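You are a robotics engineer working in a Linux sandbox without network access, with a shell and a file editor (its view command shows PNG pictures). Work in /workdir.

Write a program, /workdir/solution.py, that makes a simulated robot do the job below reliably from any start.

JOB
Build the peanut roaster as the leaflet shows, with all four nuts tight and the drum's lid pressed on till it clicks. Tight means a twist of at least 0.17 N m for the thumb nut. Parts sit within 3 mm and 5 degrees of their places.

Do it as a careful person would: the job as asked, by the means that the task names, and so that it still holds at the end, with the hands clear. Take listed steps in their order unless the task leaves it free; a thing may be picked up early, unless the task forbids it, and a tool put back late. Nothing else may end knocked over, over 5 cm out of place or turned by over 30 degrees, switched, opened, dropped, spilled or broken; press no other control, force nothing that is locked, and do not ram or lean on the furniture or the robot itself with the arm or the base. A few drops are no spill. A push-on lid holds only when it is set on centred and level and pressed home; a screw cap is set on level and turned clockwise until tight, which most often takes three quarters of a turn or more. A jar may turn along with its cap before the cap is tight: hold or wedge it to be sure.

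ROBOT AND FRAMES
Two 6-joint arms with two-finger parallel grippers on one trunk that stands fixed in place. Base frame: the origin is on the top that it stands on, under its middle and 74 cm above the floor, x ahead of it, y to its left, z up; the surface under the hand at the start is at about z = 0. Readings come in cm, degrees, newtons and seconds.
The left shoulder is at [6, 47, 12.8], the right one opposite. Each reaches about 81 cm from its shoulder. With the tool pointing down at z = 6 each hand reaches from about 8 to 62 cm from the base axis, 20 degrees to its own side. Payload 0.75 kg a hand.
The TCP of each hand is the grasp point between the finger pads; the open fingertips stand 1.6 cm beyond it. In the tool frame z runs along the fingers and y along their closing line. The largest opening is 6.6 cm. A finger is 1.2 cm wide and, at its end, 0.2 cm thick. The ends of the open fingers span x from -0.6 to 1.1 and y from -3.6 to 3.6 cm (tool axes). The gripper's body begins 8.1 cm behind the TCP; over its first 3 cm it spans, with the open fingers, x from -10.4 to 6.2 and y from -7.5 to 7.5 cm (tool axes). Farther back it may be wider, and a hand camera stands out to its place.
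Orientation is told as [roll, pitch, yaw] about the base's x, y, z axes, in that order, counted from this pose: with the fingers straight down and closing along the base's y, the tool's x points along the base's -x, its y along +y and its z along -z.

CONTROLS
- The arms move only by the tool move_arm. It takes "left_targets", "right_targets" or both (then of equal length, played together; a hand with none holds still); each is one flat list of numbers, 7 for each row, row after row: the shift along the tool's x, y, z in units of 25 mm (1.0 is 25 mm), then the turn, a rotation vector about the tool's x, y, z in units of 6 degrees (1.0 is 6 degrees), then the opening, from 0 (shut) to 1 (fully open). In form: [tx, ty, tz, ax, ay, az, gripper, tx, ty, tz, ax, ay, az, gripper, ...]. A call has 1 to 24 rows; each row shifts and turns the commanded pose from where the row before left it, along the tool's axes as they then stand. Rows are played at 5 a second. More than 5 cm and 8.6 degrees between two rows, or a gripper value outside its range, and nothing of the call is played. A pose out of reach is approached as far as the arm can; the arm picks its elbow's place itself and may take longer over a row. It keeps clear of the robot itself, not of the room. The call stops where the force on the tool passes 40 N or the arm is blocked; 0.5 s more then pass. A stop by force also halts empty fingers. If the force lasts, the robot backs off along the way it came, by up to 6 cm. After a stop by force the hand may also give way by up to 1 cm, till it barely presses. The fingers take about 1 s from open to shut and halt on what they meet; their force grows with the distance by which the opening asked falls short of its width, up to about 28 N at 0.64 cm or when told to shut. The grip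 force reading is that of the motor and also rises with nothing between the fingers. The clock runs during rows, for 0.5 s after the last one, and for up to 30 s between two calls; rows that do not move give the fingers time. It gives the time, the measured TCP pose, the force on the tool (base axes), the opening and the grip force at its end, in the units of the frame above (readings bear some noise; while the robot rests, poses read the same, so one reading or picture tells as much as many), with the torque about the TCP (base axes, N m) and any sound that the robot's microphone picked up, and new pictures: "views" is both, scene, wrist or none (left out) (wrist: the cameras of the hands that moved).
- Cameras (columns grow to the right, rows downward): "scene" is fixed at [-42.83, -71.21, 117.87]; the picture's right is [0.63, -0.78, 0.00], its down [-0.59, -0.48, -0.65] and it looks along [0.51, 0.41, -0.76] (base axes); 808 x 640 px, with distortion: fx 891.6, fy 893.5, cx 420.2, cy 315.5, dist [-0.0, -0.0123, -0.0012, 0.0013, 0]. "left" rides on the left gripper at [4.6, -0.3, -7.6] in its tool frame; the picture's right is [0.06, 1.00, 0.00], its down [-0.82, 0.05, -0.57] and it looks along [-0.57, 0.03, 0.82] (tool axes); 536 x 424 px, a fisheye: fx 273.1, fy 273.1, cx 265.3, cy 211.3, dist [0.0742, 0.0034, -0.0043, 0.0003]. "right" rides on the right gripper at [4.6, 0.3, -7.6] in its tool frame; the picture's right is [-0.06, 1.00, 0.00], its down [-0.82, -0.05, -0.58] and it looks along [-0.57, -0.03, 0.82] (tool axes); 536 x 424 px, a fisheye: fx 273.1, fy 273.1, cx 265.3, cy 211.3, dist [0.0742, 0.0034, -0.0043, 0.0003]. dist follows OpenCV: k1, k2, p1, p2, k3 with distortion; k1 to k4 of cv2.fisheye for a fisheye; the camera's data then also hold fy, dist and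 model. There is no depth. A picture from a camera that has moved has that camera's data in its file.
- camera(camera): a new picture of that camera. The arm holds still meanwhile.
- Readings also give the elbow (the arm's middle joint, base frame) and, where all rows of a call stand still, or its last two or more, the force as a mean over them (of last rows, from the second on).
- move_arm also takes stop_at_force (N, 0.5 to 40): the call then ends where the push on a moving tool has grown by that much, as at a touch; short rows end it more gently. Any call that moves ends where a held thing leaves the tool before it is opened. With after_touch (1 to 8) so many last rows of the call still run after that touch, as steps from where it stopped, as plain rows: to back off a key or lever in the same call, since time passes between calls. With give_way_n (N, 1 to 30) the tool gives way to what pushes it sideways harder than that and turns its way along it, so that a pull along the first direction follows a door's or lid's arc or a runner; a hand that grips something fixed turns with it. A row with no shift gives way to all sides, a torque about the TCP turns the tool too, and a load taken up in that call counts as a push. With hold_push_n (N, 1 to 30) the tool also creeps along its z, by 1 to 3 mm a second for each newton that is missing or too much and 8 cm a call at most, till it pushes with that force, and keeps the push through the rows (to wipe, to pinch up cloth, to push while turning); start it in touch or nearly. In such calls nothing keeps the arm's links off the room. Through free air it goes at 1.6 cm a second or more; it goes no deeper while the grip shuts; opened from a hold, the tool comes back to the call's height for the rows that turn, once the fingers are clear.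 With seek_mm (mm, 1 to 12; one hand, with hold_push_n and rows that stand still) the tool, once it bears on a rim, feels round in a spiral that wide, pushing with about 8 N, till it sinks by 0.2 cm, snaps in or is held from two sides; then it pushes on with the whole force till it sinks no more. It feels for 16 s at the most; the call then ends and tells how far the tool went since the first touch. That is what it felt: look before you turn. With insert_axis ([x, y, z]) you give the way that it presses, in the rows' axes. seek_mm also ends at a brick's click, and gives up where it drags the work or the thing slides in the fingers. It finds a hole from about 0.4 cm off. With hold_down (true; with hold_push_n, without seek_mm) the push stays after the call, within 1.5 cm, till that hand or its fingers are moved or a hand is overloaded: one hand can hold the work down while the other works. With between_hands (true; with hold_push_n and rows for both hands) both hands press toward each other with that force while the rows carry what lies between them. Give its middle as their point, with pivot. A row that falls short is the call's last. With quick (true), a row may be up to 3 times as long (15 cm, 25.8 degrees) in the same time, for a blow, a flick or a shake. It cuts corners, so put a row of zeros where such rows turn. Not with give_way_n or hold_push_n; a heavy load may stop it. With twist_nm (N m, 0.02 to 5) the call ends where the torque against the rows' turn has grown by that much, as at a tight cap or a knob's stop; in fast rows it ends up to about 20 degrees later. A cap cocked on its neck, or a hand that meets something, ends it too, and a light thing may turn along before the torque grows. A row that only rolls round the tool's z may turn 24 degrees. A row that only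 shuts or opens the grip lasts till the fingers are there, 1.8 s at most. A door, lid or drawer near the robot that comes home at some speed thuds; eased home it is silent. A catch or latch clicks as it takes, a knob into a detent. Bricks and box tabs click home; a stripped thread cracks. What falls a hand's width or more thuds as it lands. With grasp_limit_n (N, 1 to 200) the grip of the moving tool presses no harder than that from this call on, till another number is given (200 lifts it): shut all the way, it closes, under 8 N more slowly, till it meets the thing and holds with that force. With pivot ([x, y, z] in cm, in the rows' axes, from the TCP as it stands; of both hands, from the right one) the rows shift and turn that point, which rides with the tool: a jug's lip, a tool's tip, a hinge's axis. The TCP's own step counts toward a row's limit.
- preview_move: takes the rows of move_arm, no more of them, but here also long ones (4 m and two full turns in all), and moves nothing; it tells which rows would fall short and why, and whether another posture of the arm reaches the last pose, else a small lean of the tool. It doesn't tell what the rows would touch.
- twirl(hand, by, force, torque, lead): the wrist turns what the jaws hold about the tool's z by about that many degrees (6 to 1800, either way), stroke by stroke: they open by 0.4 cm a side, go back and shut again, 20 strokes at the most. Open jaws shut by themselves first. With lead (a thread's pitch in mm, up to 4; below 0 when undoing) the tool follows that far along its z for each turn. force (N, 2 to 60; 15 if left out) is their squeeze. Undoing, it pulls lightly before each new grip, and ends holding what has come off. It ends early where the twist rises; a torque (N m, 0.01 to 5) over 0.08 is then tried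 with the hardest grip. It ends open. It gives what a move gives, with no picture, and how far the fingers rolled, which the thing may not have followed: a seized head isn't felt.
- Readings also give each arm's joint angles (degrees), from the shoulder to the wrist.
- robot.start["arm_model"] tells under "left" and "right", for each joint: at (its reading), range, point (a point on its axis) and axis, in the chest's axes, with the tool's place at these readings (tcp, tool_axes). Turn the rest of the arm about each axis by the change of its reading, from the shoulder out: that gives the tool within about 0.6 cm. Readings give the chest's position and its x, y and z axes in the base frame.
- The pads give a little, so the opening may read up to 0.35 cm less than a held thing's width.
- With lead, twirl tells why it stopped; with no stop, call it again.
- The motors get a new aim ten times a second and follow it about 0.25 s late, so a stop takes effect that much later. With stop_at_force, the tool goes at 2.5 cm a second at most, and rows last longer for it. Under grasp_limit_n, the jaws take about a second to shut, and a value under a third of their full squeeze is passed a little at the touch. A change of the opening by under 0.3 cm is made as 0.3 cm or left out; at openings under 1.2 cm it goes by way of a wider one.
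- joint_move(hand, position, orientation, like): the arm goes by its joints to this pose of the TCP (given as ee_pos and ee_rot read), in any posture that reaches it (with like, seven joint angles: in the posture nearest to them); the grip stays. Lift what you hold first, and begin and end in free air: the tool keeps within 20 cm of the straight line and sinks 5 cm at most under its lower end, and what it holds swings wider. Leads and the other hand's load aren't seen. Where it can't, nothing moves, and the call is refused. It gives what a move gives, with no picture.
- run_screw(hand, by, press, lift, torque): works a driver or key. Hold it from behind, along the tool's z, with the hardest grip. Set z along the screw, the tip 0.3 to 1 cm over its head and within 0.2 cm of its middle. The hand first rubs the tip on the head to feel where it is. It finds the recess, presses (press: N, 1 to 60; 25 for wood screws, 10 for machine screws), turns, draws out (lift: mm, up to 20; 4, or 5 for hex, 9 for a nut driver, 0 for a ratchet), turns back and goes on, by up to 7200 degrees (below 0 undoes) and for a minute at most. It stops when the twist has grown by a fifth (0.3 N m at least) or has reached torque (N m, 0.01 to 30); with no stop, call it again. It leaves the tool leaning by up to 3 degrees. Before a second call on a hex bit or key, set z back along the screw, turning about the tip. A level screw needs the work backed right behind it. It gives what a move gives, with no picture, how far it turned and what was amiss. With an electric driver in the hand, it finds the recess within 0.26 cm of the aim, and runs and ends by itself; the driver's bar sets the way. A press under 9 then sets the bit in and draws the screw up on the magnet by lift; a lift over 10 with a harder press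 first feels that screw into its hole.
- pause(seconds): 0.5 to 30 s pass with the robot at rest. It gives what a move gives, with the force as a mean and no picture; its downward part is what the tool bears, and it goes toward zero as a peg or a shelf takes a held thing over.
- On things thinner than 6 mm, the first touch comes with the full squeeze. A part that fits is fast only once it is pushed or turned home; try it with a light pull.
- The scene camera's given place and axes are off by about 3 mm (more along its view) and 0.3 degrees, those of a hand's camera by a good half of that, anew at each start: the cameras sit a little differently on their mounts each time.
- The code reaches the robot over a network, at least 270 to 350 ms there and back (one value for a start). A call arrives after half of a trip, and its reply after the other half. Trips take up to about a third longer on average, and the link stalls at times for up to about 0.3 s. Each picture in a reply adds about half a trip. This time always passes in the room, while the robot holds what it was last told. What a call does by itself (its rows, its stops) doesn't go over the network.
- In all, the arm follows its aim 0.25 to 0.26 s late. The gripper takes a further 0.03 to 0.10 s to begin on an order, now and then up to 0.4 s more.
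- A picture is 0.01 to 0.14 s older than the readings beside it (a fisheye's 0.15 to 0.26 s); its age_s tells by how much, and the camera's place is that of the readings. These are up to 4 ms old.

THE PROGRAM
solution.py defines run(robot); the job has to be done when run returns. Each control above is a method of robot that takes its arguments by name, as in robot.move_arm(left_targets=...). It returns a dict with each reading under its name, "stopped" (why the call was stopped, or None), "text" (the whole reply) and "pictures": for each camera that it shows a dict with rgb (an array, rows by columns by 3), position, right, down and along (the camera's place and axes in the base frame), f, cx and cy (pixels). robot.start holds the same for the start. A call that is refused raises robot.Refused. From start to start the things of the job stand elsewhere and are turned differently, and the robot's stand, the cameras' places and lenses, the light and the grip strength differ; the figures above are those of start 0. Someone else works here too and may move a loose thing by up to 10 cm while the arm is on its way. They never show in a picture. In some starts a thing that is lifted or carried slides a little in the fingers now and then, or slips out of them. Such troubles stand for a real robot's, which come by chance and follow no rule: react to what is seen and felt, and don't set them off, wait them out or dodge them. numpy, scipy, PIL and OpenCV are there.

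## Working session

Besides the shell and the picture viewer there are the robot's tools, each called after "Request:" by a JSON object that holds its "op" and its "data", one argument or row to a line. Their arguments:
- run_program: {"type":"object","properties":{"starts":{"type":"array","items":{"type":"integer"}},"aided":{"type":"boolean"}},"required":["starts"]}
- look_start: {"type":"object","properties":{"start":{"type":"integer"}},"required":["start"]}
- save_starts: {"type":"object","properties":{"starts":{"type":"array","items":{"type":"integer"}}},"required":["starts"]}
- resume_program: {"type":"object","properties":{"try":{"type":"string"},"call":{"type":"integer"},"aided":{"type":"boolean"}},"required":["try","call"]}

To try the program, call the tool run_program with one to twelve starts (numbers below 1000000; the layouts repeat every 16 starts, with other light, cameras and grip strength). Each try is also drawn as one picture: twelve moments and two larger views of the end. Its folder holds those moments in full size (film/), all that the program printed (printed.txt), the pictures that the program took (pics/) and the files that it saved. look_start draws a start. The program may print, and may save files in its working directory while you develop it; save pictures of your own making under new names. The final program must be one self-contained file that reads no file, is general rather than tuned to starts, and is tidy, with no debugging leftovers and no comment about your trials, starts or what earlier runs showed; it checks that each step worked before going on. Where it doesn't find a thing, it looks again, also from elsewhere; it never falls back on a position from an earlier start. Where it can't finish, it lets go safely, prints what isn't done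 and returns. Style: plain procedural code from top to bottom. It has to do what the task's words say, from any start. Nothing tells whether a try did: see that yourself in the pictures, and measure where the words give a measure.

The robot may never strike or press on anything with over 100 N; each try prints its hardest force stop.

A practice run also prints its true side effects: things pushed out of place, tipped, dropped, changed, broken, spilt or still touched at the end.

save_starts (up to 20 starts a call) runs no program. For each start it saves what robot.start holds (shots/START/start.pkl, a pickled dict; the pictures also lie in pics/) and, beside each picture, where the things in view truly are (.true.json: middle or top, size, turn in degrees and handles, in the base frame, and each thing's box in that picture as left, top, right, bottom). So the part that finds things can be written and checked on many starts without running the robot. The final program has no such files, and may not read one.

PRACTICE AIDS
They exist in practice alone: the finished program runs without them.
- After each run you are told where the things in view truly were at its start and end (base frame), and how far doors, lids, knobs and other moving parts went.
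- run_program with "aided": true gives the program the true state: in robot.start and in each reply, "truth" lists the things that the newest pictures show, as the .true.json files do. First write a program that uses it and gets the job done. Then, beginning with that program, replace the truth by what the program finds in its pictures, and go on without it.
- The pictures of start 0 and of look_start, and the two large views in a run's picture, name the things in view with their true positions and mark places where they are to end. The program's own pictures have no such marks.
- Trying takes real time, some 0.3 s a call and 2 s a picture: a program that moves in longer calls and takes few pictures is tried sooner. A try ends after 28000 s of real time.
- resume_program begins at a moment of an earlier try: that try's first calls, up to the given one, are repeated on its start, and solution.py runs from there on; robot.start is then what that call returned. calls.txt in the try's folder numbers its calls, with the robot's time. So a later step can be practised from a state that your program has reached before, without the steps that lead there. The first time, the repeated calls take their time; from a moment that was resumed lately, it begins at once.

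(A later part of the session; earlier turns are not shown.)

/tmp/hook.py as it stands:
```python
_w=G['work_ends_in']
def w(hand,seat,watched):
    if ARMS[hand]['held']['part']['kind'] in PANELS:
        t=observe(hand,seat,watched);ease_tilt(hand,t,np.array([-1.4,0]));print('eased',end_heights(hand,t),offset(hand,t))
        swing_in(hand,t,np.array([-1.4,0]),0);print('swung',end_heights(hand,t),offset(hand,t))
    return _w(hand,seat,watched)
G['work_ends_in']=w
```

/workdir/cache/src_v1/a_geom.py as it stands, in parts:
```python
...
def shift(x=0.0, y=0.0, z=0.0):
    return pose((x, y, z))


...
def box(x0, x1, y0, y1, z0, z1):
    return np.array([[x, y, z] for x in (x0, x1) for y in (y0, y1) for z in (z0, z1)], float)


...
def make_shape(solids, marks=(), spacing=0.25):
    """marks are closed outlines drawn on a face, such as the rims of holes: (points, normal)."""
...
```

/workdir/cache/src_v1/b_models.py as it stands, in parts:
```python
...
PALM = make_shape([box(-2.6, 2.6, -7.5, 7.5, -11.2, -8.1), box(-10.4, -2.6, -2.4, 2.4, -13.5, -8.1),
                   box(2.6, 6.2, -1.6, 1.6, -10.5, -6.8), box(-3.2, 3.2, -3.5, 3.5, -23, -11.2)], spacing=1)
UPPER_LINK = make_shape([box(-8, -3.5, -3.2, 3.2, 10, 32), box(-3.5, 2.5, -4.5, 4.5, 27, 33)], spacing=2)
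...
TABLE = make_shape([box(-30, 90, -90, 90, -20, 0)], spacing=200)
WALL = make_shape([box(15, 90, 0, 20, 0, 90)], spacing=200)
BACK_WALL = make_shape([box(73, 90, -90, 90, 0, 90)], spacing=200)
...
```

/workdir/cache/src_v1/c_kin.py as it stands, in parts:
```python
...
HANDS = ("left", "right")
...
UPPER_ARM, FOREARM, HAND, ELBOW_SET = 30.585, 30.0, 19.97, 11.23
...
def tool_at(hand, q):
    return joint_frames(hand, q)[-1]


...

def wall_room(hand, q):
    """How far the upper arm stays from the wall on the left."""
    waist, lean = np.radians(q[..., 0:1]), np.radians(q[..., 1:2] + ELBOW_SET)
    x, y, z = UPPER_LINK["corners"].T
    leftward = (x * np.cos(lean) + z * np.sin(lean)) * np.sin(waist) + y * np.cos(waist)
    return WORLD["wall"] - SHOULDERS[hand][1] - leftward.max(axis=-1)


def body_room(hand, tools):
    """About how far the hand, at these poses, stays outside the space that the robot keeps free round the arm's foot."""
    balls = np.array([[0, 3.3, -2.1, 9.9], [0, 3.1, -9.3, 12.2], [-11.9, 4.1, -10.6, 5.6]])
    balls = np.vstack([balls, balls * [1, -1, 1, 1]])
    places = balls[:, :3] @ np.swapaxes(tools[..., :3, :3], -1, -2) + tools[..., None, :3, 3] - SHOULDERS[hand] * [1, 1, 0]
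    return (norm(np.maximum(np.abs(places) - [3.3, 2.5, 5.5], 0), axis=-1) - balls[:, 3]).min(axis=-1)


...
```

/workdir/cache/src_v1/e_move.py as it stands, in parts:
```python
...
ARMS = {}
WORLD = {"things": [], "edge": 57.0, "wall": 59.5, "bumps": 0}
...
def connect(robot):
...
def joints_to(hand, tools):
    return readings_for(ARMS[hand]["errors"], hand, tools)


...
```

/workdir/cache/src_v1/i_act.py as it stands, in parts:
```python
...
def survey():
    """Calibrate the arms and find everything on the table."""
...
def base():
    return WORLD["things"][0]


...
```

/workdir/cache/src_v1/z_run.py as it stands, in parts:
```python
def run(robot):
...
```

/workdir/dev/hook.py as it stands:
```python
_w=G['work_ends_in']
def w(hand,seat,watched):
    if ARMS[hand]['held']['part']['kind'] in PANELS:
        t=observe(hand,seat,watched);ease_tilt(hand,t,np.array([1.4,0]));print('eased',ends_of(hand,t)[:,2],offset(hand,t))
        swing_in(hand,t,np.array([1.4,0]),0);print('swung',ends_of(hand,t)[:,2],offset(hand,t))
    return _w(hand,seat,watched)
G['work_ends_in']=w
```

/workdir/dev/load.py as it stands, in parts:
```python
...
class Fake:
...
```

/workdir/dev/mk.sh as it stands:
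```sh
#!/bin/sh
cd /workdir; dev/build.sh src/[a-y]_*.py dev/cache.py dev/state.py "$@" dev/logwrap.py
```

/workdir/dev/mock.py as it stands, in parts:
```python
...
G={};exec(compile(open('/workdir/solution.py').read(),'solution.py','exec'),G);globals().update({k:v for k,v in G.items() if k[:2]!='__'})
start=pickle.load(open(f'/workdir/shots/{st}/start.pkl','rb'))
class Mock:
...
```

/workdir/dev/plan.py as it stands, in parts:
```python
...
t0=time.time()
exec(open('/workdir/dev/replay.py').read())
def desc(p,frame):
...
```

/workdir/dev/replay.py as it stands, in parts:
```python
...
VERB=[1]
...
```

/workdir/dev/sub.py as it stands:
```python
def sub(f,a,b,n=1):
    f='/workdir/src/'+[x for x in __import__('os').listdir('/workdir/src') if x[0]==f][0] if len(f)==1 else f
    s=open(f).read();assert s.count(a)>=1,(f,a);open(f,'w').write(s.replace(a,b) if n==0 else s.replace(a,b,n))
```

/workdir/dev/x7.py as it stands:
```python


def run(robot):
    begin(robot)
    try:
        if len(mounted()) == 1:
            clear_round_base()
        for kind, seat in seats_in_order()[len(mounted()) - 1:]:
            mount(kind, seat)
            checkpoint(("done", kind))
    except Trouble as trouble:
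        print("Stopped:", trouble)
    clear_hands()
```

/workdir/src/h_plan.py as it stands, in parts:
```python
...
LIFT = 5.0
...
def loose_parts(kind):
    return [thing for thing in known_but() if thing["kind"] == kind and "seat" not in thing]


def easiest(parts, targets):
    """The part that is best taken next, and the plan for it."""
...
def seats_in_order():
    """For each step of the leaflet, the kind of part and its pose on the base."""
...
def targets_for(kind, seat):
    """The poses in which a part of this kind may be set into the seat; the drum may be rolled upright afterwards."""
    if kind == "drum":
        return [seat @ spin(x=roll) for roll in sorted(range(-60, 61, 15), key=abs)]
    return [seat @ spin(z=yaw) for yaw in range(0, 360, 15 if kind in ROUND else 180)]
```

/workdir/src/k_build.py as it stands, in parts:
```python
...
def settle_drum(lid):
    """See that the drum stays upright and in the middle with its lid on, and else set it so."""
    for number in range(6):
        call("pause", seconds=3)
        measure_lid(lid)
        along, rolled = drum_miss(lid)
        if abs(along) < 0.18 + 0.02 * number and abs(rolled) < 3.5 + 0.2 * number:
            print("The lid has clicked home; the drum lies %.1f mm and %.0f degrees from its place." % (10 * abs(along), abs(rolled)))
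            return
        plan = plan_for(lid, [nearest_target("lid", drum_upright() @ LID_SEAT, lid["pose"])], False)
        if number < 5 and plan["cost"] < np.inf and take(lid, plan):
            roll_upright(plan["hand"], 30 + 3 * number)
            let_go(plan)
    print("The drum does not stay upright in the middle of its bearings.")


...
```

```bash
cd /workdir && cat dev/cache.py dev/state.py | cut -c1-220; ls runs/*/survey.pkl | tr '\n' ' '; ls shots | tr '\n' ' '; sed -n 135,290p src/i_act.py
```

```text
def cached_survey():
    import pickle, os, hashlib
    s = ROBOT["reply"]
    key = hashlib.md5(repr([list(s["pictures"][c]["position"]) for c in ("scene", "left", "right")] + [s["pictures"]["scene"]["f"]]).encode()).hexdigest()[:10]
    f = "/workdir/cache/%s.pkl" % key
    if os.path.exists(f):
        w, arms, hues = pickle.load(open(f, "rb"))
        WORLD.update(w); TABLE_HUES.update(hues); WORLD["wall"] = w["edge"] + 2.5
        for h in HANDS: ARMS[h].update(arms[h])
        drive({hand: [PARK * SIGNS[hand]] for hand in HANDS})
    else:
        survey()
        data = (WORLD, {h: {k: ARMS[h][k] for k in ("mount", "errors")} for h in HANDS}, TABLE_HUES)
        pickle.dump(data, open("survey.pkl", "wb"))
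        try: pickle.dump(data, open(f, "wb"))
        except Exception as e: print("no cache", e)
    WORLD["key"] = key
    print(key, " ".join("%s%.2f" % (t["kind"][:3], t.get("merit", 0)) for t in WORLD["things"]))


def tru(hand, p=None):
    p = p or ARMS[hand]["held"]["part"]
    ts = [t for t in ROBOT["reply"].get("truth") or [] if norm(np.array(t["centre"]) - apply(p["pose"], SHAPES[p["kind"]]["middle"])) < 1.2 and "base" not in t["name"]]
    return (ts[0]["foot_top_z"], ts[0]["tilt"], ts[0]["yaw"]) if ts else ""


def state_key():
    import hashlib
    r = ROBOT["reply"]
    return "/workdir/cache/st_%s.pkl" % hashlib.md5(repr([r["time"], r["left_ee_pos"], r["right_ee_pos"]]).encode()).hexdigest()[:12]


def checkpoint(tag):
    import pickle
    call("pause", seconds=0.5)
    arms = {h: {k: v for k, v in ARMS[h].items() if k != "optics"} for h in HANDS}
    lens = {h: {k: v for k, v in ARMS[h]["optics"]["lens"].items() if k != "rgb"} for h in HANDS}
    WORLD["time"] = ROBOT["reply"]["time"]
    pickle.dump((WORLD, arms, TABLE_HUES, lens, tag), open(state_key(), "wb"))
    note("CHECKPOINT", tag)


def begin(robot):
    """-> tag of the checkpoint resumed from, or None"""
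    import pickle
    if robot.start["time"] > 0.2:
        ROBOT.update(link=robot, reply=robot.start)
        import glob
        states = [pickle.load(open(f, "rb")) for f in glob.glob("/workdir/cache/st_*.pkl")]
        w, arms, hues, lens, tag = min(states, key=lambda s: sum(np.abs(s[1][h]["aim"] - read_joints(h)).sum() for h in HANDS) + abs(s[0].get("time", robot.start["time"] + 2) - robot.start["time"]))
        WORLD.update(w); TABLE_HUES.update(hues); ARMS.update(arms)
        for h in HANDS: ARMS[h]["optics"] = make_view(dict(lens[h], rgb=np.zeros((424, 536, 3), np.uint8)))
        return tag
    connect(robot)
    cached_survey()


def dump():
    import pickle
    arms = {h: {k: v for k, v in ARMS[h].items() if k != "optics"} for h in HANDS}
    r = {k: v for k, v in ROBOT["reply"].items() if k != "pictures"}
    pickle.dump((WORLD, arms, TABLE_HUES, r), open("dump_%d.pkl" % len(DEVLOG["calls"]), "wb"))


TRUE_KINDS = {'roaster base':'base','ash pan':'pan','grate bar':'bar','long side panel':'long','short end panel':'short','red bridge':'bridge','brass bearing':'bearing','roasting drum':'drum','thumb nut':'nut'}


def truth_miss(part):
    import itertools
    r = next((c[2] for c in DEVLOG["calls"][::-1] if c[2].get("truth")), {})
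    ts = [t for t in r.get("truth") or [] if TRUE_KINDS.get(t["name"]) == part["kind"]]
    if not ts: return ""
    t = min(ts, key=lambda t: norm(np.array(t["centre"]) - middle_of(part)))
    d = middle_of(part) - t["centre"]
    return "true %s tilt %s" % (np.round(d, 1), t["tilt"]) if norm(d) < 4 or part["kind"] != "nut" else ""
runs/008_start0/survey.pkl runs/008_start4/survey.pkl runs/010_start1/survey.pkl runs/010_start2/survey.pkl runs/020_start12/survey.pkl runs/020_start3/survey.pkl runs/022_start10/survey.pkl runs/022_start11/survey.pkl runs/022_start13/survey.pkl runs/022_start5/survey.pkl runs/022_start6/survey.pkl runs/022_start7/survey.pkl runs/022_start8/survey.pkl runs/022_start9/survey.pkl runs/024_start14/survey.pkl runs/024_start15/survey.pkl runs/024_start2/survey.pkl runs/025_start16/survey.pkl runs/025_start17/survey.pkl runs/025_start19/survey.pkl runs/025_start22/survey.pkl runs/025_start26/survey.pkl runs/025_start28/survey.pkl runs/025_start29/survey.pkl runs/025_start30/survey.pkl runs/028_start48/survey.pkl runs/028_start49/survey.pkl runs/028_start52/survey.pkl runs/028_start53/survey.pkl runs/028_start55/survey.pkl runs/028_start57/survey.pkl runs/028_start59/survey.pkl runs/028_start60/survey.pkl runs/028_start61/survey.pkl runs/028_start62/survey.pkl 0 1 10 11 12 13 14 15 2 3 32 4 5 6 7 8 9 def look_at_part(hand, part, doubt, reach):
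    """Measure a part from the hand's camera; tells whether it is still about where it was."""
    kind, view, known = part["kind"], look(hand), known_but(part)
    shape, colour = SHAPES[kind], evidence(view, COLOURS[kind], known)
    blockers = blockers_near(known, part["pose"][:3, 3], shape["radius"] + 4)
    starts = [part["pose"], slide_jointly([view], [colour], shape, part["pose"], reach, [0], blockers)[1]]
    fit = best_fit([view], shape, starts, doubt, blockers, prior=part["pose"])
    merit = fit["score"] + max(0.3 * colour_fit([view], [colour], shape, fit["pose"]), 0.13)
    note("look", kind, "merit", merit, fit["score"], "moved", pose_step(inv(part["pose"]) @ fit["pose"]))
    if merit > 0.5:
        part["pose"] = fit["pose"]
    return merit > 0.5


def grasp_miss(hand, part, grasp):
    return pose_step(inv(part["pose"] @ grasp["frame"]) @ tool_now(hand))


def reach_for(hand, part, grasp, back):
    """Bring the open fingers round the part, coming from this shift away; tells whether the part is still there."""
    for attempt in range(4):
        tool = part["pose"] @ grasp["frame"]
        start = shift(*(back * (1 if attempt == 0 else 0.6))) @ tool
        move(hand, [joints_to(hand, shift(*back * 0.5) @ start)] * (attempt == 0) + [joints_to(hand, start)], 1.2)
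        if attempt == 0:
            learn_lag(hand, 0.6)
        arrived = move(hand, line(hand, start, tool), 1.0)
        if not look_at_part(hand, part, [0.25, 0.25, 0.1, 1.5, 1.5, 3], 0.4):
            return False
        miss = grasp_miss(hand, part, grasp)
        note("reach", part["kind"], miss, force_now(hand))
        landed = norm(force_now(hand)) > (15 if miss[2] < -0.6 else 22)
        if landed or not arrived or np.all(np.abs(miss[:3]) < [0.22, 0.3, 0.22]):
            break
        learn_lag(hand, 0.6)
    return norm(miss[:3]) < 0.7


def press_down(hand, tool, depth, force):
    """Lower the hand from this pose, by so much at the most, till it bears with this force; gives the pose asked last."""
    free = force_now(hand)[2]
    for _ in range(round(depth / 0.15)):
        tool = shift(z=-0.15) @ tool
        move(hand, [joints_to(hand, tool)], 0.5)
        note("  press", tool_now(hand)[2, 3] - tool[2, 3], force_now(hand)[2] - free)
        if force_now(hand)[2] > free + force:
            break
    return tool


def close_on(hand, part, grasp):
    """Shut the fingers on the part and check that they have it."""
    set_fingers(hand, 0)
    note("shut", part["kind"], width_now(hand), ROBOT["reply"][hand + "_finger_force"])
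    if not -0.45 < width_now(hand) - grasp["width"] < 0.4 or width_now(hand) < 0.04:
        set_fingers(hand, grasp["width"] + 1.5)
        return False
    grip = inv(tool_now(hand)) @ part["pose"]
    miss = pose_step(grip @ grasp["frame"])
    grip = step_pose(miss * [1, 0, 1, 0, 1, 0]) @ inv(grasp["frame"])
    ARMS[hand]["held"] = dict(grasp, part=part, grip=grip, shut=width_now(hand), failures=0, origin=part["pose"])
    return True


def go_above(hand, tool):
    """Take the open hand to where its camera looks down on this pose of the tool."""
    low, obstacles = joints_to(hand, tool), surroundings()
    ARMS[hand]["opening"] = OPEN
    heights = [lifted(hand, low, height) for height in (4.5, 7, 10, 13)]
    above = max(heights, key=lambda q: min(clearance(arm_bodies(hand, q), obstacles, 1), body_room(hand, tool_at(hand, q)) - 0.5))
    make_way(hand, [low, above])
    travel(hand, above)


def take(part, plan):
    """Shut the hand on a part by the planned grasp; tells whether it was there."""
    hand, grasp = plan["hand"], plan["grasp"]
    go_above(hand, shift(*2 * plan["way in"]) @ part["pose"] @ grasp["frame"])
    if not look_at_part(hand, part, [0.5, 0.5, 0.12, 3, 3, 5], 0.8):
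        return False
    ARMS[hand]["opening"] = plan["opening"]
    if reach_for(hand, part, grasp, 3 * plan["way in"]):
        if grasp["shallow"] and part["kind"] in PANELS:
            press_down(hand, part["pose"] @ grasp["frame"], 0.6, 5)
        if close_on(hand, part, grasp):
            return True
    withdraw(hand, plan["way in"])
    return False


def pick(part, plan):
    """Take a loose part and lift it."""
    part.setdefault("misses", []).append(part["pose"] @ plan["grasp"]["frame"])
    if not take(part, plan):
        mark_lost(part)
        raise Trouble("the %s was not where it had been seen" % part["kind"])
    part.update(misses=[], doubts=0)
    rise(plan["hand"], LIFT + 1)


def let_go(plan):
    carried_along()
    ARMS[plan["hand"]]["held"] = None
    set_fingers(plan["hand"], plan["release"])
    withdraw(plan["hand"], plan["way out"])


def give_up(hand):
    """Let go of the held part where it is."""
    held = ARMS[hand]["held"]
    mark_lost(held["part"])
    let_go({"hand": hand, "release": held["width"] + 1.0, "way out": UP})


def check_slide(hand, grip):
    """Raise Trouble where the part has left this grip by so much that its way has to be planned anew."""
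    held = ARMS[hand]["held"]
    change = pose_step(held["grip"] @ inv(grip))
    if norm(change[:3]) > 0.9 or norm(change[3:]) > 9:
        raise Trouble("the %s has slid in the fingers" % held["part"]["kind"])


def put_down(part, plan):
    """Set a held part down for a while."""
    hand, grip = plan["hand"], ARMS[plan["hand"]]["held"]["grip"]
    above = joints_to(hand, shift(z=LIFT) @ tool_for(hand, plan["target"]))
    make_way(hand, [above, joints_to(hand, tool_for(hand, plan["target"]))])
    travel(hand, above)
    measure_held(hand, [look(hand), look(None)])
    check_slide(hand, grip)
    tool = tool_for(hand, plan["target"])
    move(hand, line(hand, shift(z=LIFT) @ tool, shift(z=-0.25) @ tool), 1.0)
    check_grip(hand)
    let_go(plan)
    part["pose"] = plan["target"]
    if plan["target"][2, 2] < 0.999:
        mark_lost(part)


def set_aside(hand):
    """Put down a part that cannot go on as it is held."""
    held = ARMS[hand]["held"]
    part = held["part"]
    turns = [pose(turn=DOWN) @ spin(y=lean) @ held["grip"] for lean in (0, -30, 30, -55, 55)]
    stops = [stop for place in free_spots(part, 5) for turn in turns for stop in stops_at(part, place, turn)]
    back = [held["origin"]] * int(held["origin"][2, 3] < 9 and part["kind"] not in PANELS)
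    low = [stop for stop in stops if apply(stop, SHAPES[part["kind"]]["middle"])[2] < 4]
    for choices in filter(None, [low + back, stops] + [[shift(z=height) @ stop for stop in stops] for height in (0.5, 1, 2)]):
        plan = plan_direct(part, picks_of(part, None), choices, False)
        if plan["cost"] < np.inf:
            put_down(part, plan)
            mark_lost(part)
            return
    raise Trouble("there is no place to put the %s down" % part["kind"])
```

```bash
cd /workdir && cat > /tmp/edit1.py <<'EOF'
exec(open('dev/sub.py').read())
sub('c','''    """How far the upper arm stays from the wall on the left."""
    waist, lean = np.radians(q[..., 0:1]), np.radians(q[..., 1:2] + ELBOW_SET)
    x, y, z = UPPER_LINK["corners"].T
''','''    """How far the upper arm, with some spare width at the elbow, stays from the wall on the left."""
    waist, lean = np.radians(q[..., 0:1]), np.radians(q[..., 1:2] + ELBOW_SET)
    x, y, z = np.vstack([UPPER_LINK["corners"], [-5.3, 8.0, UPPER_ARM]]).T
''')
EOF
python /tmp/edit1.py; cat > dev/plancheck.py <<'EOF'
"""plan-only walk through the build for a survey: plancheck.py old|new run..."""
exec(open('/workdir/dev/replay.py').read())
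import time
VERB[0]=0
if sys.argv[1]=='old':
    t=open('/workdir/cache/src_v1/c_kin.py').read();exec(t[t.index('def wall_room'):t.index('def body_room')])
for name in sys.argv[2:]:
    st=int(name.split('start')[1])%16
    connect(Fake(pickle.load(open(f'/workdir/shots/{st}/start.pkl','rb'))))
    w,arms,hues=pickle.load(open(f'/workdir/runs/{name}/survey.pkl','rb'));WORLD.update(w);WORLD['wall']=w['edge']+2.5
    for h in HANDS: ARMS[h].update(arms[h])
    out=[]
    for kind,seat in seats_in_order():
        targets=targets_for(kind,base()['pose']@seat)
        parts=loose_parts(kind)
        if not parts: out.append(kind[:3]+'?');continue
        part,plan=easiest(parts,targets)
        if part is None: part=parts[0];out.append('%s:DRAG%s'%(kind[:3],part['pose'][:2,3].round(0)))
        else:
            how='' if plan.get('final') else 'H' if 'meeting' in plan else 'S'
            q=joints_to(plan['hand'],shift(z=LIFT)@part['pose']@plan['grasp']['frame'])
            out.append('%s%s%.1f%s'%(kind[:3],plan['hand'][0].upper(),plan['cost'],how)+('(%.1f)'%wall_room('left',q) if plan['hand']=='left' and wall_room('left',q)<3 else ''))
        part['pose']=targets[0];part['seat']=seat
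    print(sys.argv[1],name,w['edge'],' '.join(out),flush=True)
EOF
R="028_start48 025_start19 028_start59 028_start57 028_start55 028_start61 025_start17"
(python dev/plancheck.py old $R > /tmp/pc_old.txt 2>&1 &) ; timeout 560 python dev/plancheck.py new $R > /tmp/pc_new.txt 2>&1; sleep 5; paste -d'\n' /tmp/pc_old.txt /tmp/pc_new.txt
```

```text
old 028_start48 57.5 panL0.6 barR1.6 barR0.6 barR2.3 barR1.5 lonR0.9 lonR0.6 shoR3.4 shoR0.3 briR2.3 briR0.4 nutR0.6 nutL6.4S nutL0.6 nutL7.0S(1.9) beaL7.1S beaL0.6 druL1.9 lidR1.3
new 028_start48 57.5 panL0.6 barR1.6 barR0.6 barR2.3 barR1.5 lonR0.9 lonR0.6 shoR3.4 shoR0.3 briR2.3 briR0.4 nutR0.6 nutL6.4S nutL0.6 nutL7.0S(1.6) beaL7.1S beaL0.6 druL1.9 lidR1.3
old 025_start19 57.5 panL0.7 barR0.7 barR0.5 barR1.0 barR10.2H lonR0.9 lonR0.5 shoR3.3 shoR0.3 briR2.2 briR0.3 nutR0.4 nutL6.5S nutL1.9(1.6) nutL12.6S beaL6.6S beaL1.7(1.0) druL1.9 lidL1.3
new 025_start19 57.5 panL0.7 barR0.7 barR0.5 barR1.0 barR10.2H lonR0.9 lonR0.5 shoR3.3 shoR0.3 briR2.2 briR0.3 nutR0.4 nutL6.5S nutL7.7S nutL12.6S beaL6.6S beaL2.1 druL1.9 lidL1.3
old 028_start59 57.5 panL0.6 barR0.7 barR0.8 barR2.5 barR2.0 lonR1.1 lonR0.7 shoR5.8H shoR0.3 briR2.6 briR0.4 nutL6.6S nutL7.6S nutL1.5 nutL23.4S(2.6) beaL7.6S beaL0.6 druL7.6 lidL1.6
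new 028_start59 57.5 panL0.6 barR0.7 barR0.8 barR2.5 barR2.0 lonR1.1 lonR0.7 shoR5.8H shoR0.3 briR2.6 briR0.4 nutL6.6S nutL7.6S nutL1.5 nutL23.5S(1.7) beaL7.6S beaL0.6 druL7.6 lidL1.6
old 028_start57 63.0 panL0.5 barR0.5 barL1.2 barR1.2 barR2.4 lonR1.0 lonR0.7 shoR5.9H shoR0.4 briR2.6 briR0.4 nutL6.6S nutL6.4S nutL8.2S nutL16.3S beaL6.4 beaL0.4 druL6.9 lidL1.2
new 028_start57 63.0 panL0.5 barR0.5 barL1.2 barR1.2 barR2.4 lonR1.0 lonR0.7 shoR5.9H shoR0.4 briR2.6 briR0.4 nutL6.6S nutL6.4S nutL8.2S nutL16.3S beaL6.4 beaL0.4 druL6.9 lidL1.2
old 028_start55 63.0 panL0.6 barR0.7 barR1.2 barR1.6 barR8.1H lonR1.6 lonR0.8 shoR5.7H shoR0.4 briR3.6 briR0.5 nutR2.1 nutL6.5S nutL0.8 nutL0.8 beaL9.0 beaL8.4S druL3.2 lidL1.3
new 028_start55 63.0 panL0.6 barR0.7 barR1.2 barR1.6 barR8.1H lonR1.6 lonR0.8 shoR5.7H shoR0.4 briR3.6 briR0.5 nutR2.1 nutL6.5S nutL0.8 nutL0.8 beaL9.0 beaL8.4S druL3.2 lidL1.3
old 028_start61 62.5 panL0.8 barR0.6 barR0.8 barR1.2 barR2.3 lonR1.3 lonR0.7 shoR5.9H shoR0.4 briR2.7 briR0.4 nutL7.1S nutL6.5S nutL1.1(2.9) nutL0.5 beaL11.2 beaL0.5 druL1.7 lidR1.1
new 028_start61 62.5 panL0.8 barR0.6 barR0.8 barR1.2 barR2.3 lonR1.3 lonR0.7 shoR5.9H shoR0.4 briR2.7 briR0.4 nutL7.1S nutL6.5S nutL1.1(2.9) nutL0.5 beaL11.2 beaL0.5 druL1.7 lidR1.1
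old 025_start17 62.5 panL0.4 barR0.7 barR1.0 barR1.6 barR8.3H lonR1.5 lonR0.8 shoR5.7H shoR0.4 briR3.3 briR0.5 nutL6.9S nutL4.9 nutL5.9 nutL0.6 beaL4.2 beaL0.6 druL1.1 lidL2.0
new 025_start17 62.5 panL0.4 barR0.7 barR1.0 barR1.6 barR8.3H lonR1.5 lonR0.8 shoR5.7H shoR0.4 briR3.3 briR0.5 nutL6.9S nutL4.9 nutL5.9 nutL0.6 beaL4.2 beaL0.6 druL1.1 lidL2.0
```

```bash
cd /workdir && cat > /tmp/blk3.py <<'EOF'
exec(open('/workdir/dev/replay.py').read())
rows=pickle.load(open('/tmp/blk_rows.pkl','rb'))
E={0:57.5,3:57.5,11:57.5}
best={}
for lay,name,edge,Q,B in rows:
    if name<'019': continue
    e=E.get(lay,62.75)
    T=np.array([tool_at('left',q) for q in Q])
    y=(PALM['corners']@np.swapaxes(T[:,:3,:3],1,2)+T[:,None,:3,3])[...,1].max(1)
    i=y.argmax()
    if y[i]-e>best.get(lay,(-99,))[0]: best[lay]=(round(y[i]-e,1),name,i,T[i,:3,3].round(1))
for k in sorted(best): print(k,best[k])
EOF
python /tmp/blk3.py; grep -h "STOPPED" runs/0[2-3]*/notes.txt | sed 's/.*STOPPED//; s/row [0-9]*//' | cut -c1-140 | sort | uniq -c | sort -rn | head -20
```

```text
0 (np.float64(-2.4), '028_start48', np.int64(19), array([37.3, 45.2,  9.3]))
1 (np.float64(-2.2), '025_start17', np.int64(15), array([40.3, 48.2,  6.2]))
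2 (np.float64(-3.2), '024_start2', np.int64(577), array([30.6, 50. ,  8.6]))
3 (np.float64(0.4), '020_start3', np.int64(19), array([32.8, 48.2,  9. ]))
4 (np.float64(-1.1), '028_start52', np.int64(536), array([39.8, 53.9,  8.4]))
5 (np.float64(-2.1), '028_start53', np.int64(702), array([24.8, 52.1,  7.4]))
6 (np.float64(-3.6), '022_start6', np.int64(562), array([31.8, 50.8,  2.1]))
7 (np.float64(-1.7), '022_start7', np.int64(571), array([24.8, 49.7,  8.4]))
8 (np.float64(1.2), '022_start8', np.int64(864), array([26.3, 51.6, 10.3]))
9 (np.float64(-3.5), '022_start9', np.int64(576), array([25.7, 42.8, 14.3]))
10 (np.float64(-3.2), '025_start26', np.int64(753), array([31.7, 51.3,  8.2]))
11 (np.float64(-1.5), '022_start11', np.int64(495), array([23. , 48.6,  8. ]))
12 (np.float64(-0.8), '028_start60', np.int64(625), array([22.9, 53.7,  1.9]))
13 (np.float64(-5.2), '028_start61', np.int64(14), array([27.9, 49.6,  8.9]))
14 (np.float64(-5.0), '025_start30', np.int64(517), array([29.1, 49.8,  8.3]))
15 (np.float64(0.7), '024_start15', np.int64(705), array([22. , 53.4,  7.7]))
     40  move_arm stopped in  (right hand): the held thing left the tool; the commanded pose is now the measured one
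     17  move_arm stopped in  (left hand): the held thing left the tool; the commanded pose is now the measured one
      2  move_arm stopped in  (left hand): the force on the tool passed its limit at 40 N (the readings are from after the stop); the commanded pose
      2  move_arm stopped in  (left hand): the arm was blocked (upper arm on something outside); the commanded pose is now the measured one
      2  move_arm stopped in  (left hand): the arm was blocked (arm near the robot's body); the commanded pose is now the measured one
      1  move_arm stopped in  (right hand): the force on the tool passed its limit at 50 N (the readings are from after the stop); the commanded pos
      1  move_arm stopped in  (right hand): the force on the tool passed its limit at 49 N (the readings are from after the stop); the commanded pos
      1  move_arm stopped in  (right hand): the force on the tool passed its limit at 40 N (the readings are from after the stop); the commanded pos
      1  move_arm stopped in  (left hand): the force on the tool passed its limit at 45 N (the readings are from after the stop); the commanded pose
      1  move_arm stopped in  (left hand): the force on the tool passed its limit at 42 N (the readings are from after the stop); the commanded pose
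```

```bash
cd /workdir && python - <<'EOF'
import json,cv2,numpy as np
j=json.load(open('runs/031_start67/pics/711_scene.json'));print({k:j[k] for k in j if k in('position','f','cx','cy','dist')})
im=cv2.imread('runs/031_start67/pics/711_scene.png')
c=cv2.resize(im[330:640,0:260],None,fx=3,fy=3,interpolation=cv2.INTER_CUBIC);c=(255*(c/255.)**0.6).astype(np.uint8)
cv2.imwrite('viz/wall67.png',c)
R=np.c_[j['right'],j['down'],j['along']];p=np.array(j['position'])
g=im.mean(2)
for v in (450,500,550,600):
    row=g[v,:160];dark=np.nonzero(row<60)[0];dark=dark[dark<dark.min()+25]
    for u in (dark.min(),dark.max()):
        d=R@np.array([(u-j['cx'])/j['f'],(v-j['cy'])/j['f'],1])
        print(u,v,[(p+d*(z-p[2])/d[2]).round(1).tolist() for z in (0,-66,-74)])
EOF
```

```text
{'position': [-28.28, 46.45, 95.7], 'f': 685.6, 'cx': 420.2, 'cy': 315.5, 'dist': [-0.0, -0.0123, -0.0012, 0.0013, 0]}
17 450 [[52.8, 59.1, 0.0], [108.7, 67.8, -66.0], [115.4, 68.9, -74.0]]
29 450 [[51.5, 57.7, 0.0], [106.6, 65.5, -66.0], [113.2, 66.4, -74.0]]
45 500 [[41.7, 59.1, 0.0], [90.0, 67.9, -66.0], [95.8, 68.9, -74.0]]
58 500 [[40.4, 57.7, 0.0], [87.8, 65.4, -66.0], [93.6, 66.3, -74.0]]
73 550 [[31.7, 59.1, 0.0], [73.1, 67.9, -66.0], [78.1, 68.9, -74.0]]
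87 550 [[30.4, 57.6, 0.0], [70.9, 65.4, -66.0], [75.8, 66.3, -74.0]]
100 600 [[22.7, 59.2, 0.0], [57.8, 68.1, -66.0], [62.1, 69.1, -74.0]]
115 600 [[21.4, 57.7, 0.0], [55.6, 65.5, -66.0], [59.7, 66.4, -74.0]]
```

View /workdir/viz/wall67.png

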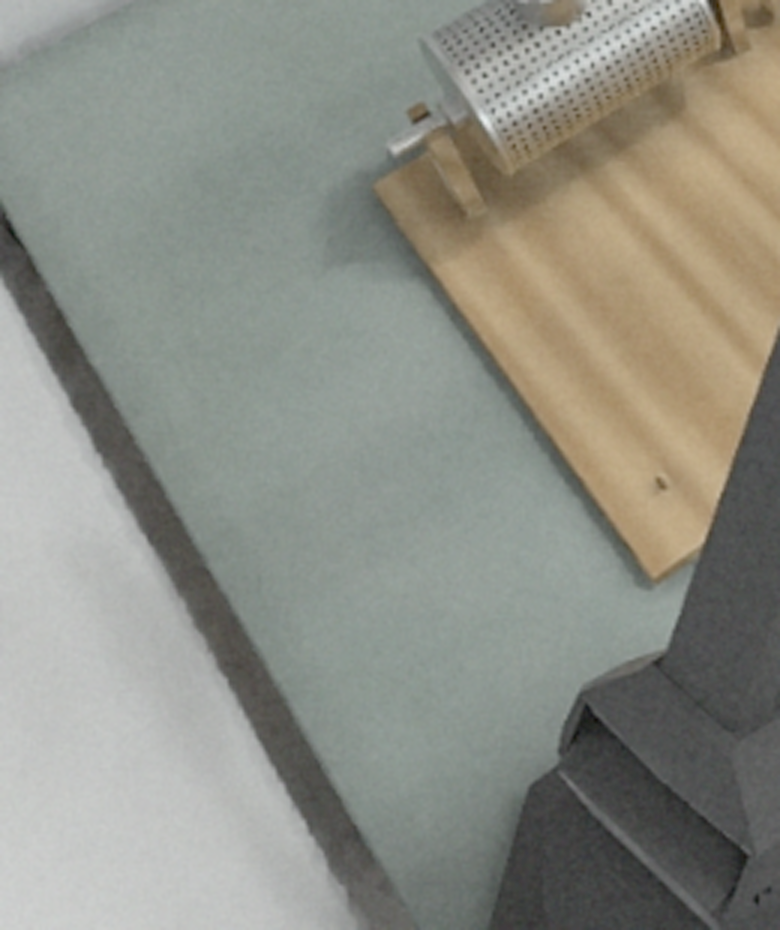

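```bash
cd /workdir && cat > /tmp/edit2.py <<'EOF'
exec(open('dev/sub.py').read())
sub('b','WALL = make_shape([box(15, 90, 0, 20, 0, 90)]','WALL = make_shape([box(15, 90, -1, 20, 0, 90)]')
sub('k','abs(along) < 0.18 + 0.02 * number','abs(along) < 0.15 + 0.02 * number')
EOF
python /tmp/edit2.py; diff -r src cache/src_v1
(python dev/plancheck.py new 028_start48 025_start19 028_start59 028_start57 028_start55 028_start61 025_start17 024_start2 > /tmp/pc_a.txt 2>&1 &) ; timeout 560 python dev/plancheck.py new 028_start52 028_start53 025_start22 022_start8 025_start26 028_start60 028_start62 024_start15 020_start3 > /tmp/pc_b.txt 2>&1; sleep 5; cat /tmp/pc_a.txt /tmp/pc_b.txt; sed -n '/^def drum_upright/,/^def settle_drum/p' src/k_build.py
```

```text
diff -r src/b_models.py cache/src_v1/b_models.py
109c109
< WALL = make_shape([box(15, 90, -1, 20, 0, 90)], spacing=200)
---
> WALL = make_shape([box(15, 90, 0, 20, 0, 90)], spacing=200)
diff -r src/c_kin.py cache/src_v1/c_kin.py
42c42
<     """How far the upper arm, with some spare width at the elbow, stays from the wall on the left."""
---
>     """How far the upper arm stays from the wall on the left."""
44c44
<     x, y, z = np.vstack([UPPER_LINK["corners"], [-5.3, 8.0, UPPER_ARM]]).T
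---
>     x, y, z = UPPER_LINK["corners"].T
diff -r src/k_build.py cache/src_v1/k_build.py
293c293
<         if abs(along) < 0.15 + 0.02 * number and abs(rolled) < 3.5 + 0.2 * number:
---
>         if abs(along) < 0.18 + 0.02 * number and abs(rolled) < 3.5 + 0.2 * number:
new 028_start48 57.5 panL0.6 barR1.6 barR0.6 barR2.3 barR1.5 lonR0.9 lonR0.6 shoR3.4 shoR0.3 briR2.3 briR0.4 nutR0.6 nutL6.4S nutL0.6 nutL7.0S(1.6) beaL7.1S beaL0.6 druL1.9 lidR1.3
new 025_start19 57.5 panL0.7 barR0.7 barR0.5 barR1.0 barR10.2H lonR0.9 lonR0.5 shoR3.3 shoR0.3 briR2.2 briR0.3 nutR0.4 nutL6.5S nutL7.7S nutL12.6S beaL6.6S beaL2.1 druL1.9 lidL1.3
new 028_start59 57.5 panL0.6 barR0.7 barR0.8 barR2.5 barR2.0 lonR1.1 lonR0.7 shoR5.8H shoR0.3 briR2.6 briR0.4 nutL6.6S nutL7.6S nutL1.5 nutL23.5S(1.7) beaL7.6S beaL0.6 druL7.6 lidL1.6
new 028_start57 63.0 panL0.5 barR0.5 barL1.2 barR1.2 barR2.4 lonR1.0 lonR0.7 shoR5.9H shoR0.4 briR2.6 briR0.4 nutL6.6S nutL6.4S nutL8.2S nutL16.3S beaL6.4 beaL0.4 druL6.9 lidL1.2
new 028_start55 63.0 panL0.6 barR0.7 barR1.2 barR1.6 barR8.1H lonR1.6 lonR0.8 shoR5.7H shoR0.4 briR3.6 briR0.5 nutR2.1 nutL6.5S nutL0.8 nutL0.8 beaL9.0 beaL8.4S druL3.2 lidL1.3
new 028_start61 62.5 panL0.8 barR0.6 barR0.8 barR1.2 barR2.3 lonR1.3 lonR0.7 shoR5.9H shoR0.4 briR2.7 briR0.4 nutL7.1S nutL6.5S nutL1.1(2.9) nutL0.5 beaL11.2 beaL0.5 druL1.7 lidR1.1
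new 025_start17 62.5 panL0.4 barR0.7 barR1.0 barR1.6 barR8.3H lonR1.5 lonR0.8 shoR5.7H shoR0.4 briR3.3 briR0.5 nutL6.9S nutL4.9 nutL5.9 nutL0.6 beaL4.2 beaL0.6 druL1.1 lidL2.0
new 024_start2 62.5 panL0.4 barR0.8 barR1.2 barR1.7 barR4.1 lonR1.5 lonR0.8 shoR5.7H shoR0.4 briR3.5 briR6.1 nutL7.2S nutL6.8S nutL0.9 nutL0.4 beaL4.6 beaL1.7 druL1.2 lidL0.9
new 028_start52 63.0 panL0.6 barR0.6 barR0.9 barR1.3 barR2.2 lonR1.4 lonR0.7 shoR5.9H shoR0.4 briR2.8 briR0.4 nutL6.9S nutL6.5S nutL0.5 nutL3.4 beaL6.7S beaL1.7 druL1.7 lidL1.1
new 028_start53 63.0 panL0.4 barR1.0 barR1.4 barR2.3 barR6.8 lonR2.1 lonR0.9 shoR5.7H shoR0.6 briR5.3 briR0.7 nutR1.4 nutL2.7 nutL0.3 nutL0.3 beaL3.4 beaL0.9 druL0.9 lidL0.9
new 025_start22 62.5 panL0.4 barR0.8 barR1.2 barR1.7 barR4.3 lonR1.5 lonR0.8 shoR5.8H shoR0.4 briR3.6 briR0.5 nutL7.2S nutL6.6S nutL9.0 nutL0.3 beaL6.4 beaL0.5 druL1.5 lidL0.9
new 022_start8 62.5 panL0.4 barR0.8 barR1.3 barR2.1 barR9.1H lonR1.7 lonR0.8 shoR5.6H shoR0.5 briR4.0 briR0.5 nutL7.1S nutL6.5S nutL0.4 nutL0.3 beaL4.5 beaL10.7S druL1.2 lidL1.2
new 025_start26 62.5 panL0.4 barR0.7 barL0.8 barR1.7 barR4.2 lonR1.5 lonR0.8 shoR5.8H shoR0.4 briR3.8 briR0.6 nutL7.0S nutL6.5S nutL0.6 nutL11.2S beaL3.9 beaL0.4 druL1.4 lidL0.9
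new 028_start60 63.0 panL0.7 barR0.6 barR1.3 barR1.3 barR2.5 lonR1.3 lonR0.7 shoR5.8H shoR0.4 briR2.8 briR0.4 nutL7.4S nutL7.5S nutL2.3 nutL0.8 beaL8.8 beaL1.9 druL1.8 lidL1.4
new 028_start62 63.0 panL0.6 barR0.8 barR1.1 barR1.9 barR5.7 lonR1.4 lonR0.8 shoR5.9H shoR0.4 briR3.7 briR0.5 nutR0.6 nutL7.0S nutL0.8 nutL8.6 beaL6.3 beaL1.5 druL1.4 lidL1.1
new 024_start15 62.5 panL0.6 barR0.6 barR1.0 barR2.9 barR2.0 lonR1.4 lonR0.7 shoR5.1 shoR0.4 briR2.7 briR0.4 nutL6.8S nutL6.4S nutL0.7 nutL0.5 beaL6.8S beaL1.2 druL1.7 lid?
new 020_start3 57.5 panL0.7 barR0.8 barR0.5 barR1.0 barR10.6H lonR0.9 lonR0.5 shoR3.3 shoR0.3 briR2.2 briR0.3 nutR0.4 nutL6.5S nutL7.8S nutL12.8S beaL6.7S beaL2.0(2.7) druL1.9 lidL1.3
def drum_upright():
    """The pose of the drum in its bearings, with the neck straight up."""
    along = unit(the_drum()["pose"][:3, 0])
    across = unit(np.cross(UP, along))
    return pose(the_drum()["pose"][:3, 3], np.c_[along, across, np.cross(along, across)])


def drum_roll(point):
    """How far the drum is rolled where its lid is at this point."""
    _, across, up = apply(inv(drum_upright()), point)
    return np.degrees(np.arctan2(-across, up))


def fit_drum(views):
    """Find how the bare drum is rolled in its bearings; gives the roll."""
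    drum = the_drum()
    fits = {roll: refit(views, drum, (0.2, 0.2, 0.1, 6, 0.5, 0.5), drum["pose"] @ spin(x=roll), 4) for roll in range(-42, 43, 6)}
    drum["pose"] = fits[max(fits, key=lambda roll: fits[roll]["score"] - 0.001 * abs(roll))]["pose"]
    return drum_roll(apply(drum["pose"], 5 * UP))


def by_its_crank(drum, views):
    """The drum's pose, turned end for end if the views show its crank at the other end."""
    frames, blockers = [drum["pose"], drum["pose"] @ spin(z=180)], blockers_near(known_but(drum), drum["pose"][:3, 3], 12)
    scores = [fit_shape(views, CRANK, frame, (0.1, 0.1, 0.1, 1, 0.5, 0.5), blockers, (2, 1.5, 1, 1))["score"] for frame in frames]
    return frames[int(scores[1] > max(scores[0], 0.25))]


def right_drum(drum):
    """Roll the bare drum upright in its bearings, by its neck."""
    roll = drum_roll(apply(drum["pose"], 5 * UP))
    for _ in range(4):
        note("DRUM", roll, drum_truth())
        plan = plan_for(drum, targets_for("drum", drum_upright()))
        if abs(roll) < 3 or plan["cost"] == np.inf:
            break
        axle = drum_upright()
        if take(drum, plan):
            hand, start = plan["hand"], drum_roll(apply(drum["pose"], 5 * UP))
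            rolls = np.linspace(0, drum_roll(apply(plan["target"], 5 * UP)) - start, 8)
            tools = [shift(z=-0.15) @ axle @ spin(x=each) @ inv(axle) @ tool_now(hand) for each in rolls]
            move(hand, joints_to(hand, np.array(tools)), 1.0)
            let_go(plan)
        check_seated(drum, drum["meant"])
        roll = drum_roll(apply(drum["pose"], 5 * UP))
    if abs(roll) > 10:
        raise Trouble("the drum does not stand upright")


def drum_under(frame):
    """The pose of the drum in its bearings where its lid has this pose."""
    return drum_upright() @ shift(x=(inv(drum_upright()) @ frame)[0, 3]) @ spin(x=drum_roll(frame[:3, 3]))


def find_lid_on_drum(lid, views):
    """Find the lid, and by it how the drum lies; tells whether the lid shows on the neck."""
    drum, shape = the_drum(), SHAPES["lid"]
    register(views, [(shape, lid["pose"])])
    maps = [evidence(view, "brass", known_but(drum, lid)) for view in views]
    slid = [slide_jointly(views, maps, shape, drum_upright() @ spin(x=roll) @ LID_SEAT, 0.6, [0]) for roll in range(-60, 61, 6)]
    fits = [fit_shape(views, shape, drum_under(frame) @ LID_SEAT, (0.3, 0.3, 0.1, 2, 1, 1)) for frame in best_poses(slid, 4)]
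    fit = max(fits, key=lambda each: each["score"] + 0.3 * colour_fit(views, maps, shape, each["pose"]))
    if fit["score"] < 0.3:
        return False
    lid["pose"] = fit["pose"]
    drum["pose"] = refit(views, drum, (0.2, 0.1, 0.1, 1, 0.5, 0.5), drum_under(lid["pose"]), 3)["pose"]
    note("  lid", fit["score"], (inv(drum["pose"]) @ lid["pose"])[0, 3])
    drum["pose"] = drum_under(lid["pose"])
    drum["seat"], lid["pose"] = inv(base()["pose"]) @ drum["pose"], drum["pose"] @ LID_SEAT
    return True


def drum_miss(lid):
    """By its lid, how far the drum lies from the middle between its bearings, and how far it is rolled."""
    carried_along()
    return (inv(base()["pose"]) @ lid["pose"])[0, 3], drum_roll(lid["pose"][:3, 3])


def roll_upright(hand, swing):
    """By the lid's knob, roll the drum upright and to the middle, so that its axle lies against one side of the bearings.

    With its lid the drum is top-heavy, and would else roll through the bearings' play.
    """
    lid, drift = ARMS[hand]["held"]["part"], 0
    carried_along()
    find_lid_on_drum(lid, both_views())
    axle, ARMS[hand]["held"]["grip"] = drum_upright(), inv(tool_now(hand)) @ lid["pose"]
    along, rolled = drum_miss(lid)
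    note("  before", along, rolled, drum_truth())
    tool = shift(x=-along) @ spin(x=-rolled) @ inv(axle) @ tool_now(hand)
    side = min((-1, 1), key=lambda way: strain(hand, axle @ spin(x=-way * swing) @ tool))

    def roll_through(rolls):
        drums = [shift(-drift, -0.12 * side * max(roll - 2, 0), -0.15) @ spin(x=side * min(roll, 2)) for roll in rolls]
        move(hand, joints_to(hand, axle @ np.array(drums) @ tool), 1.0)

    roll_through(np.r_[np.linspace(0, -swing, 6), np.linspace(-swing, -10, 5)])
    for roll in (-7, -4, *range(-2, 10)):
        along, rolled = drum_miss(lid)
        note("  roll", side, along, side * rolled, drum_truth(), force_now(hand))
        if side * rolled > 1.2:
            break
        drift = np.clip(drift + 0.7 * along, -0.5, 0.5)
        roll_through([roll])


def measure_lid(lid):
    """Find how the drum lies, and see that the lid is on its neck, in doubt from other sides too."""
    lid.pop("seat", None)
    if not find_lid_on_drum(lid, both_views()) and not find_lid_on_drum(lid, close_views(lid)):
        mark_lost(lid)
        raise Trouble("the lid is not on the drum")
    note("LID", *drum_miss(lid), drum_truth())
    lid["seat"] = inv(base()["pose"]) @ lid["pose"]


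def settle_drum(lid):
```

```bash
cd /workdir && dev/mk.sh dev/x7.py && for s in 3 11 0; do timeout 185 python dev/mock.py $s /workdir/dev/hook.py > /tmp/mock_$s.out 2>&1; echo "start $s rc $? results $(grep -c RESULT /tmp/mock/notes.txt)"; grep "TROUBLE\|DRAG" /tmp/mock/notes.txt | cut -c1-160 | head; tail -2 /tmp/mock_$s.out | cut -c1-200; done; cp cache/final_v1.py solution.py
```

```text
3134 solution.py
start 3 rc 0 results 4
[84 107s] DRAG bar
[132 169s] DRAG bar
[180 231s] DRAG bar
[180 231s] TROUBLE the bar lies where it cannot be taken
[188 245s] DRAG bar
[188 245s] TROUBLE the bar lies where it cannot be taken
[195 253s] DRAG bar
[195 253s] TROUBLE the bar lies where it cannot be taken
[257 352s] DRAG bar
[334 469s] DRAG bar
Stopped: no bar could be fitted
real 165 cpu 174
start 11 rc 0 results 19
The drum does not stay upright in the middle of its bearings.
real 92 cpu 113
start 0 rc 124 results 3
[84 108s] DRAG bar
[84 108s] TROUBLE the bar lies where it cannot be taken
[125 172s] DRAG bar
[125 172s] TROUBLE the bar lies where it cannot be taken
[132 182s] DRAG bar
[132 182s] TROUBLE the bar lies where it cannot be taken
[139 195s] DRAG bar
[139 195s] TROUBLE the bar lies where it cannot be taken
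[195 284s] DRAG bar
[195 284s] TROUBLE the bar lies where it cannot be taken
```

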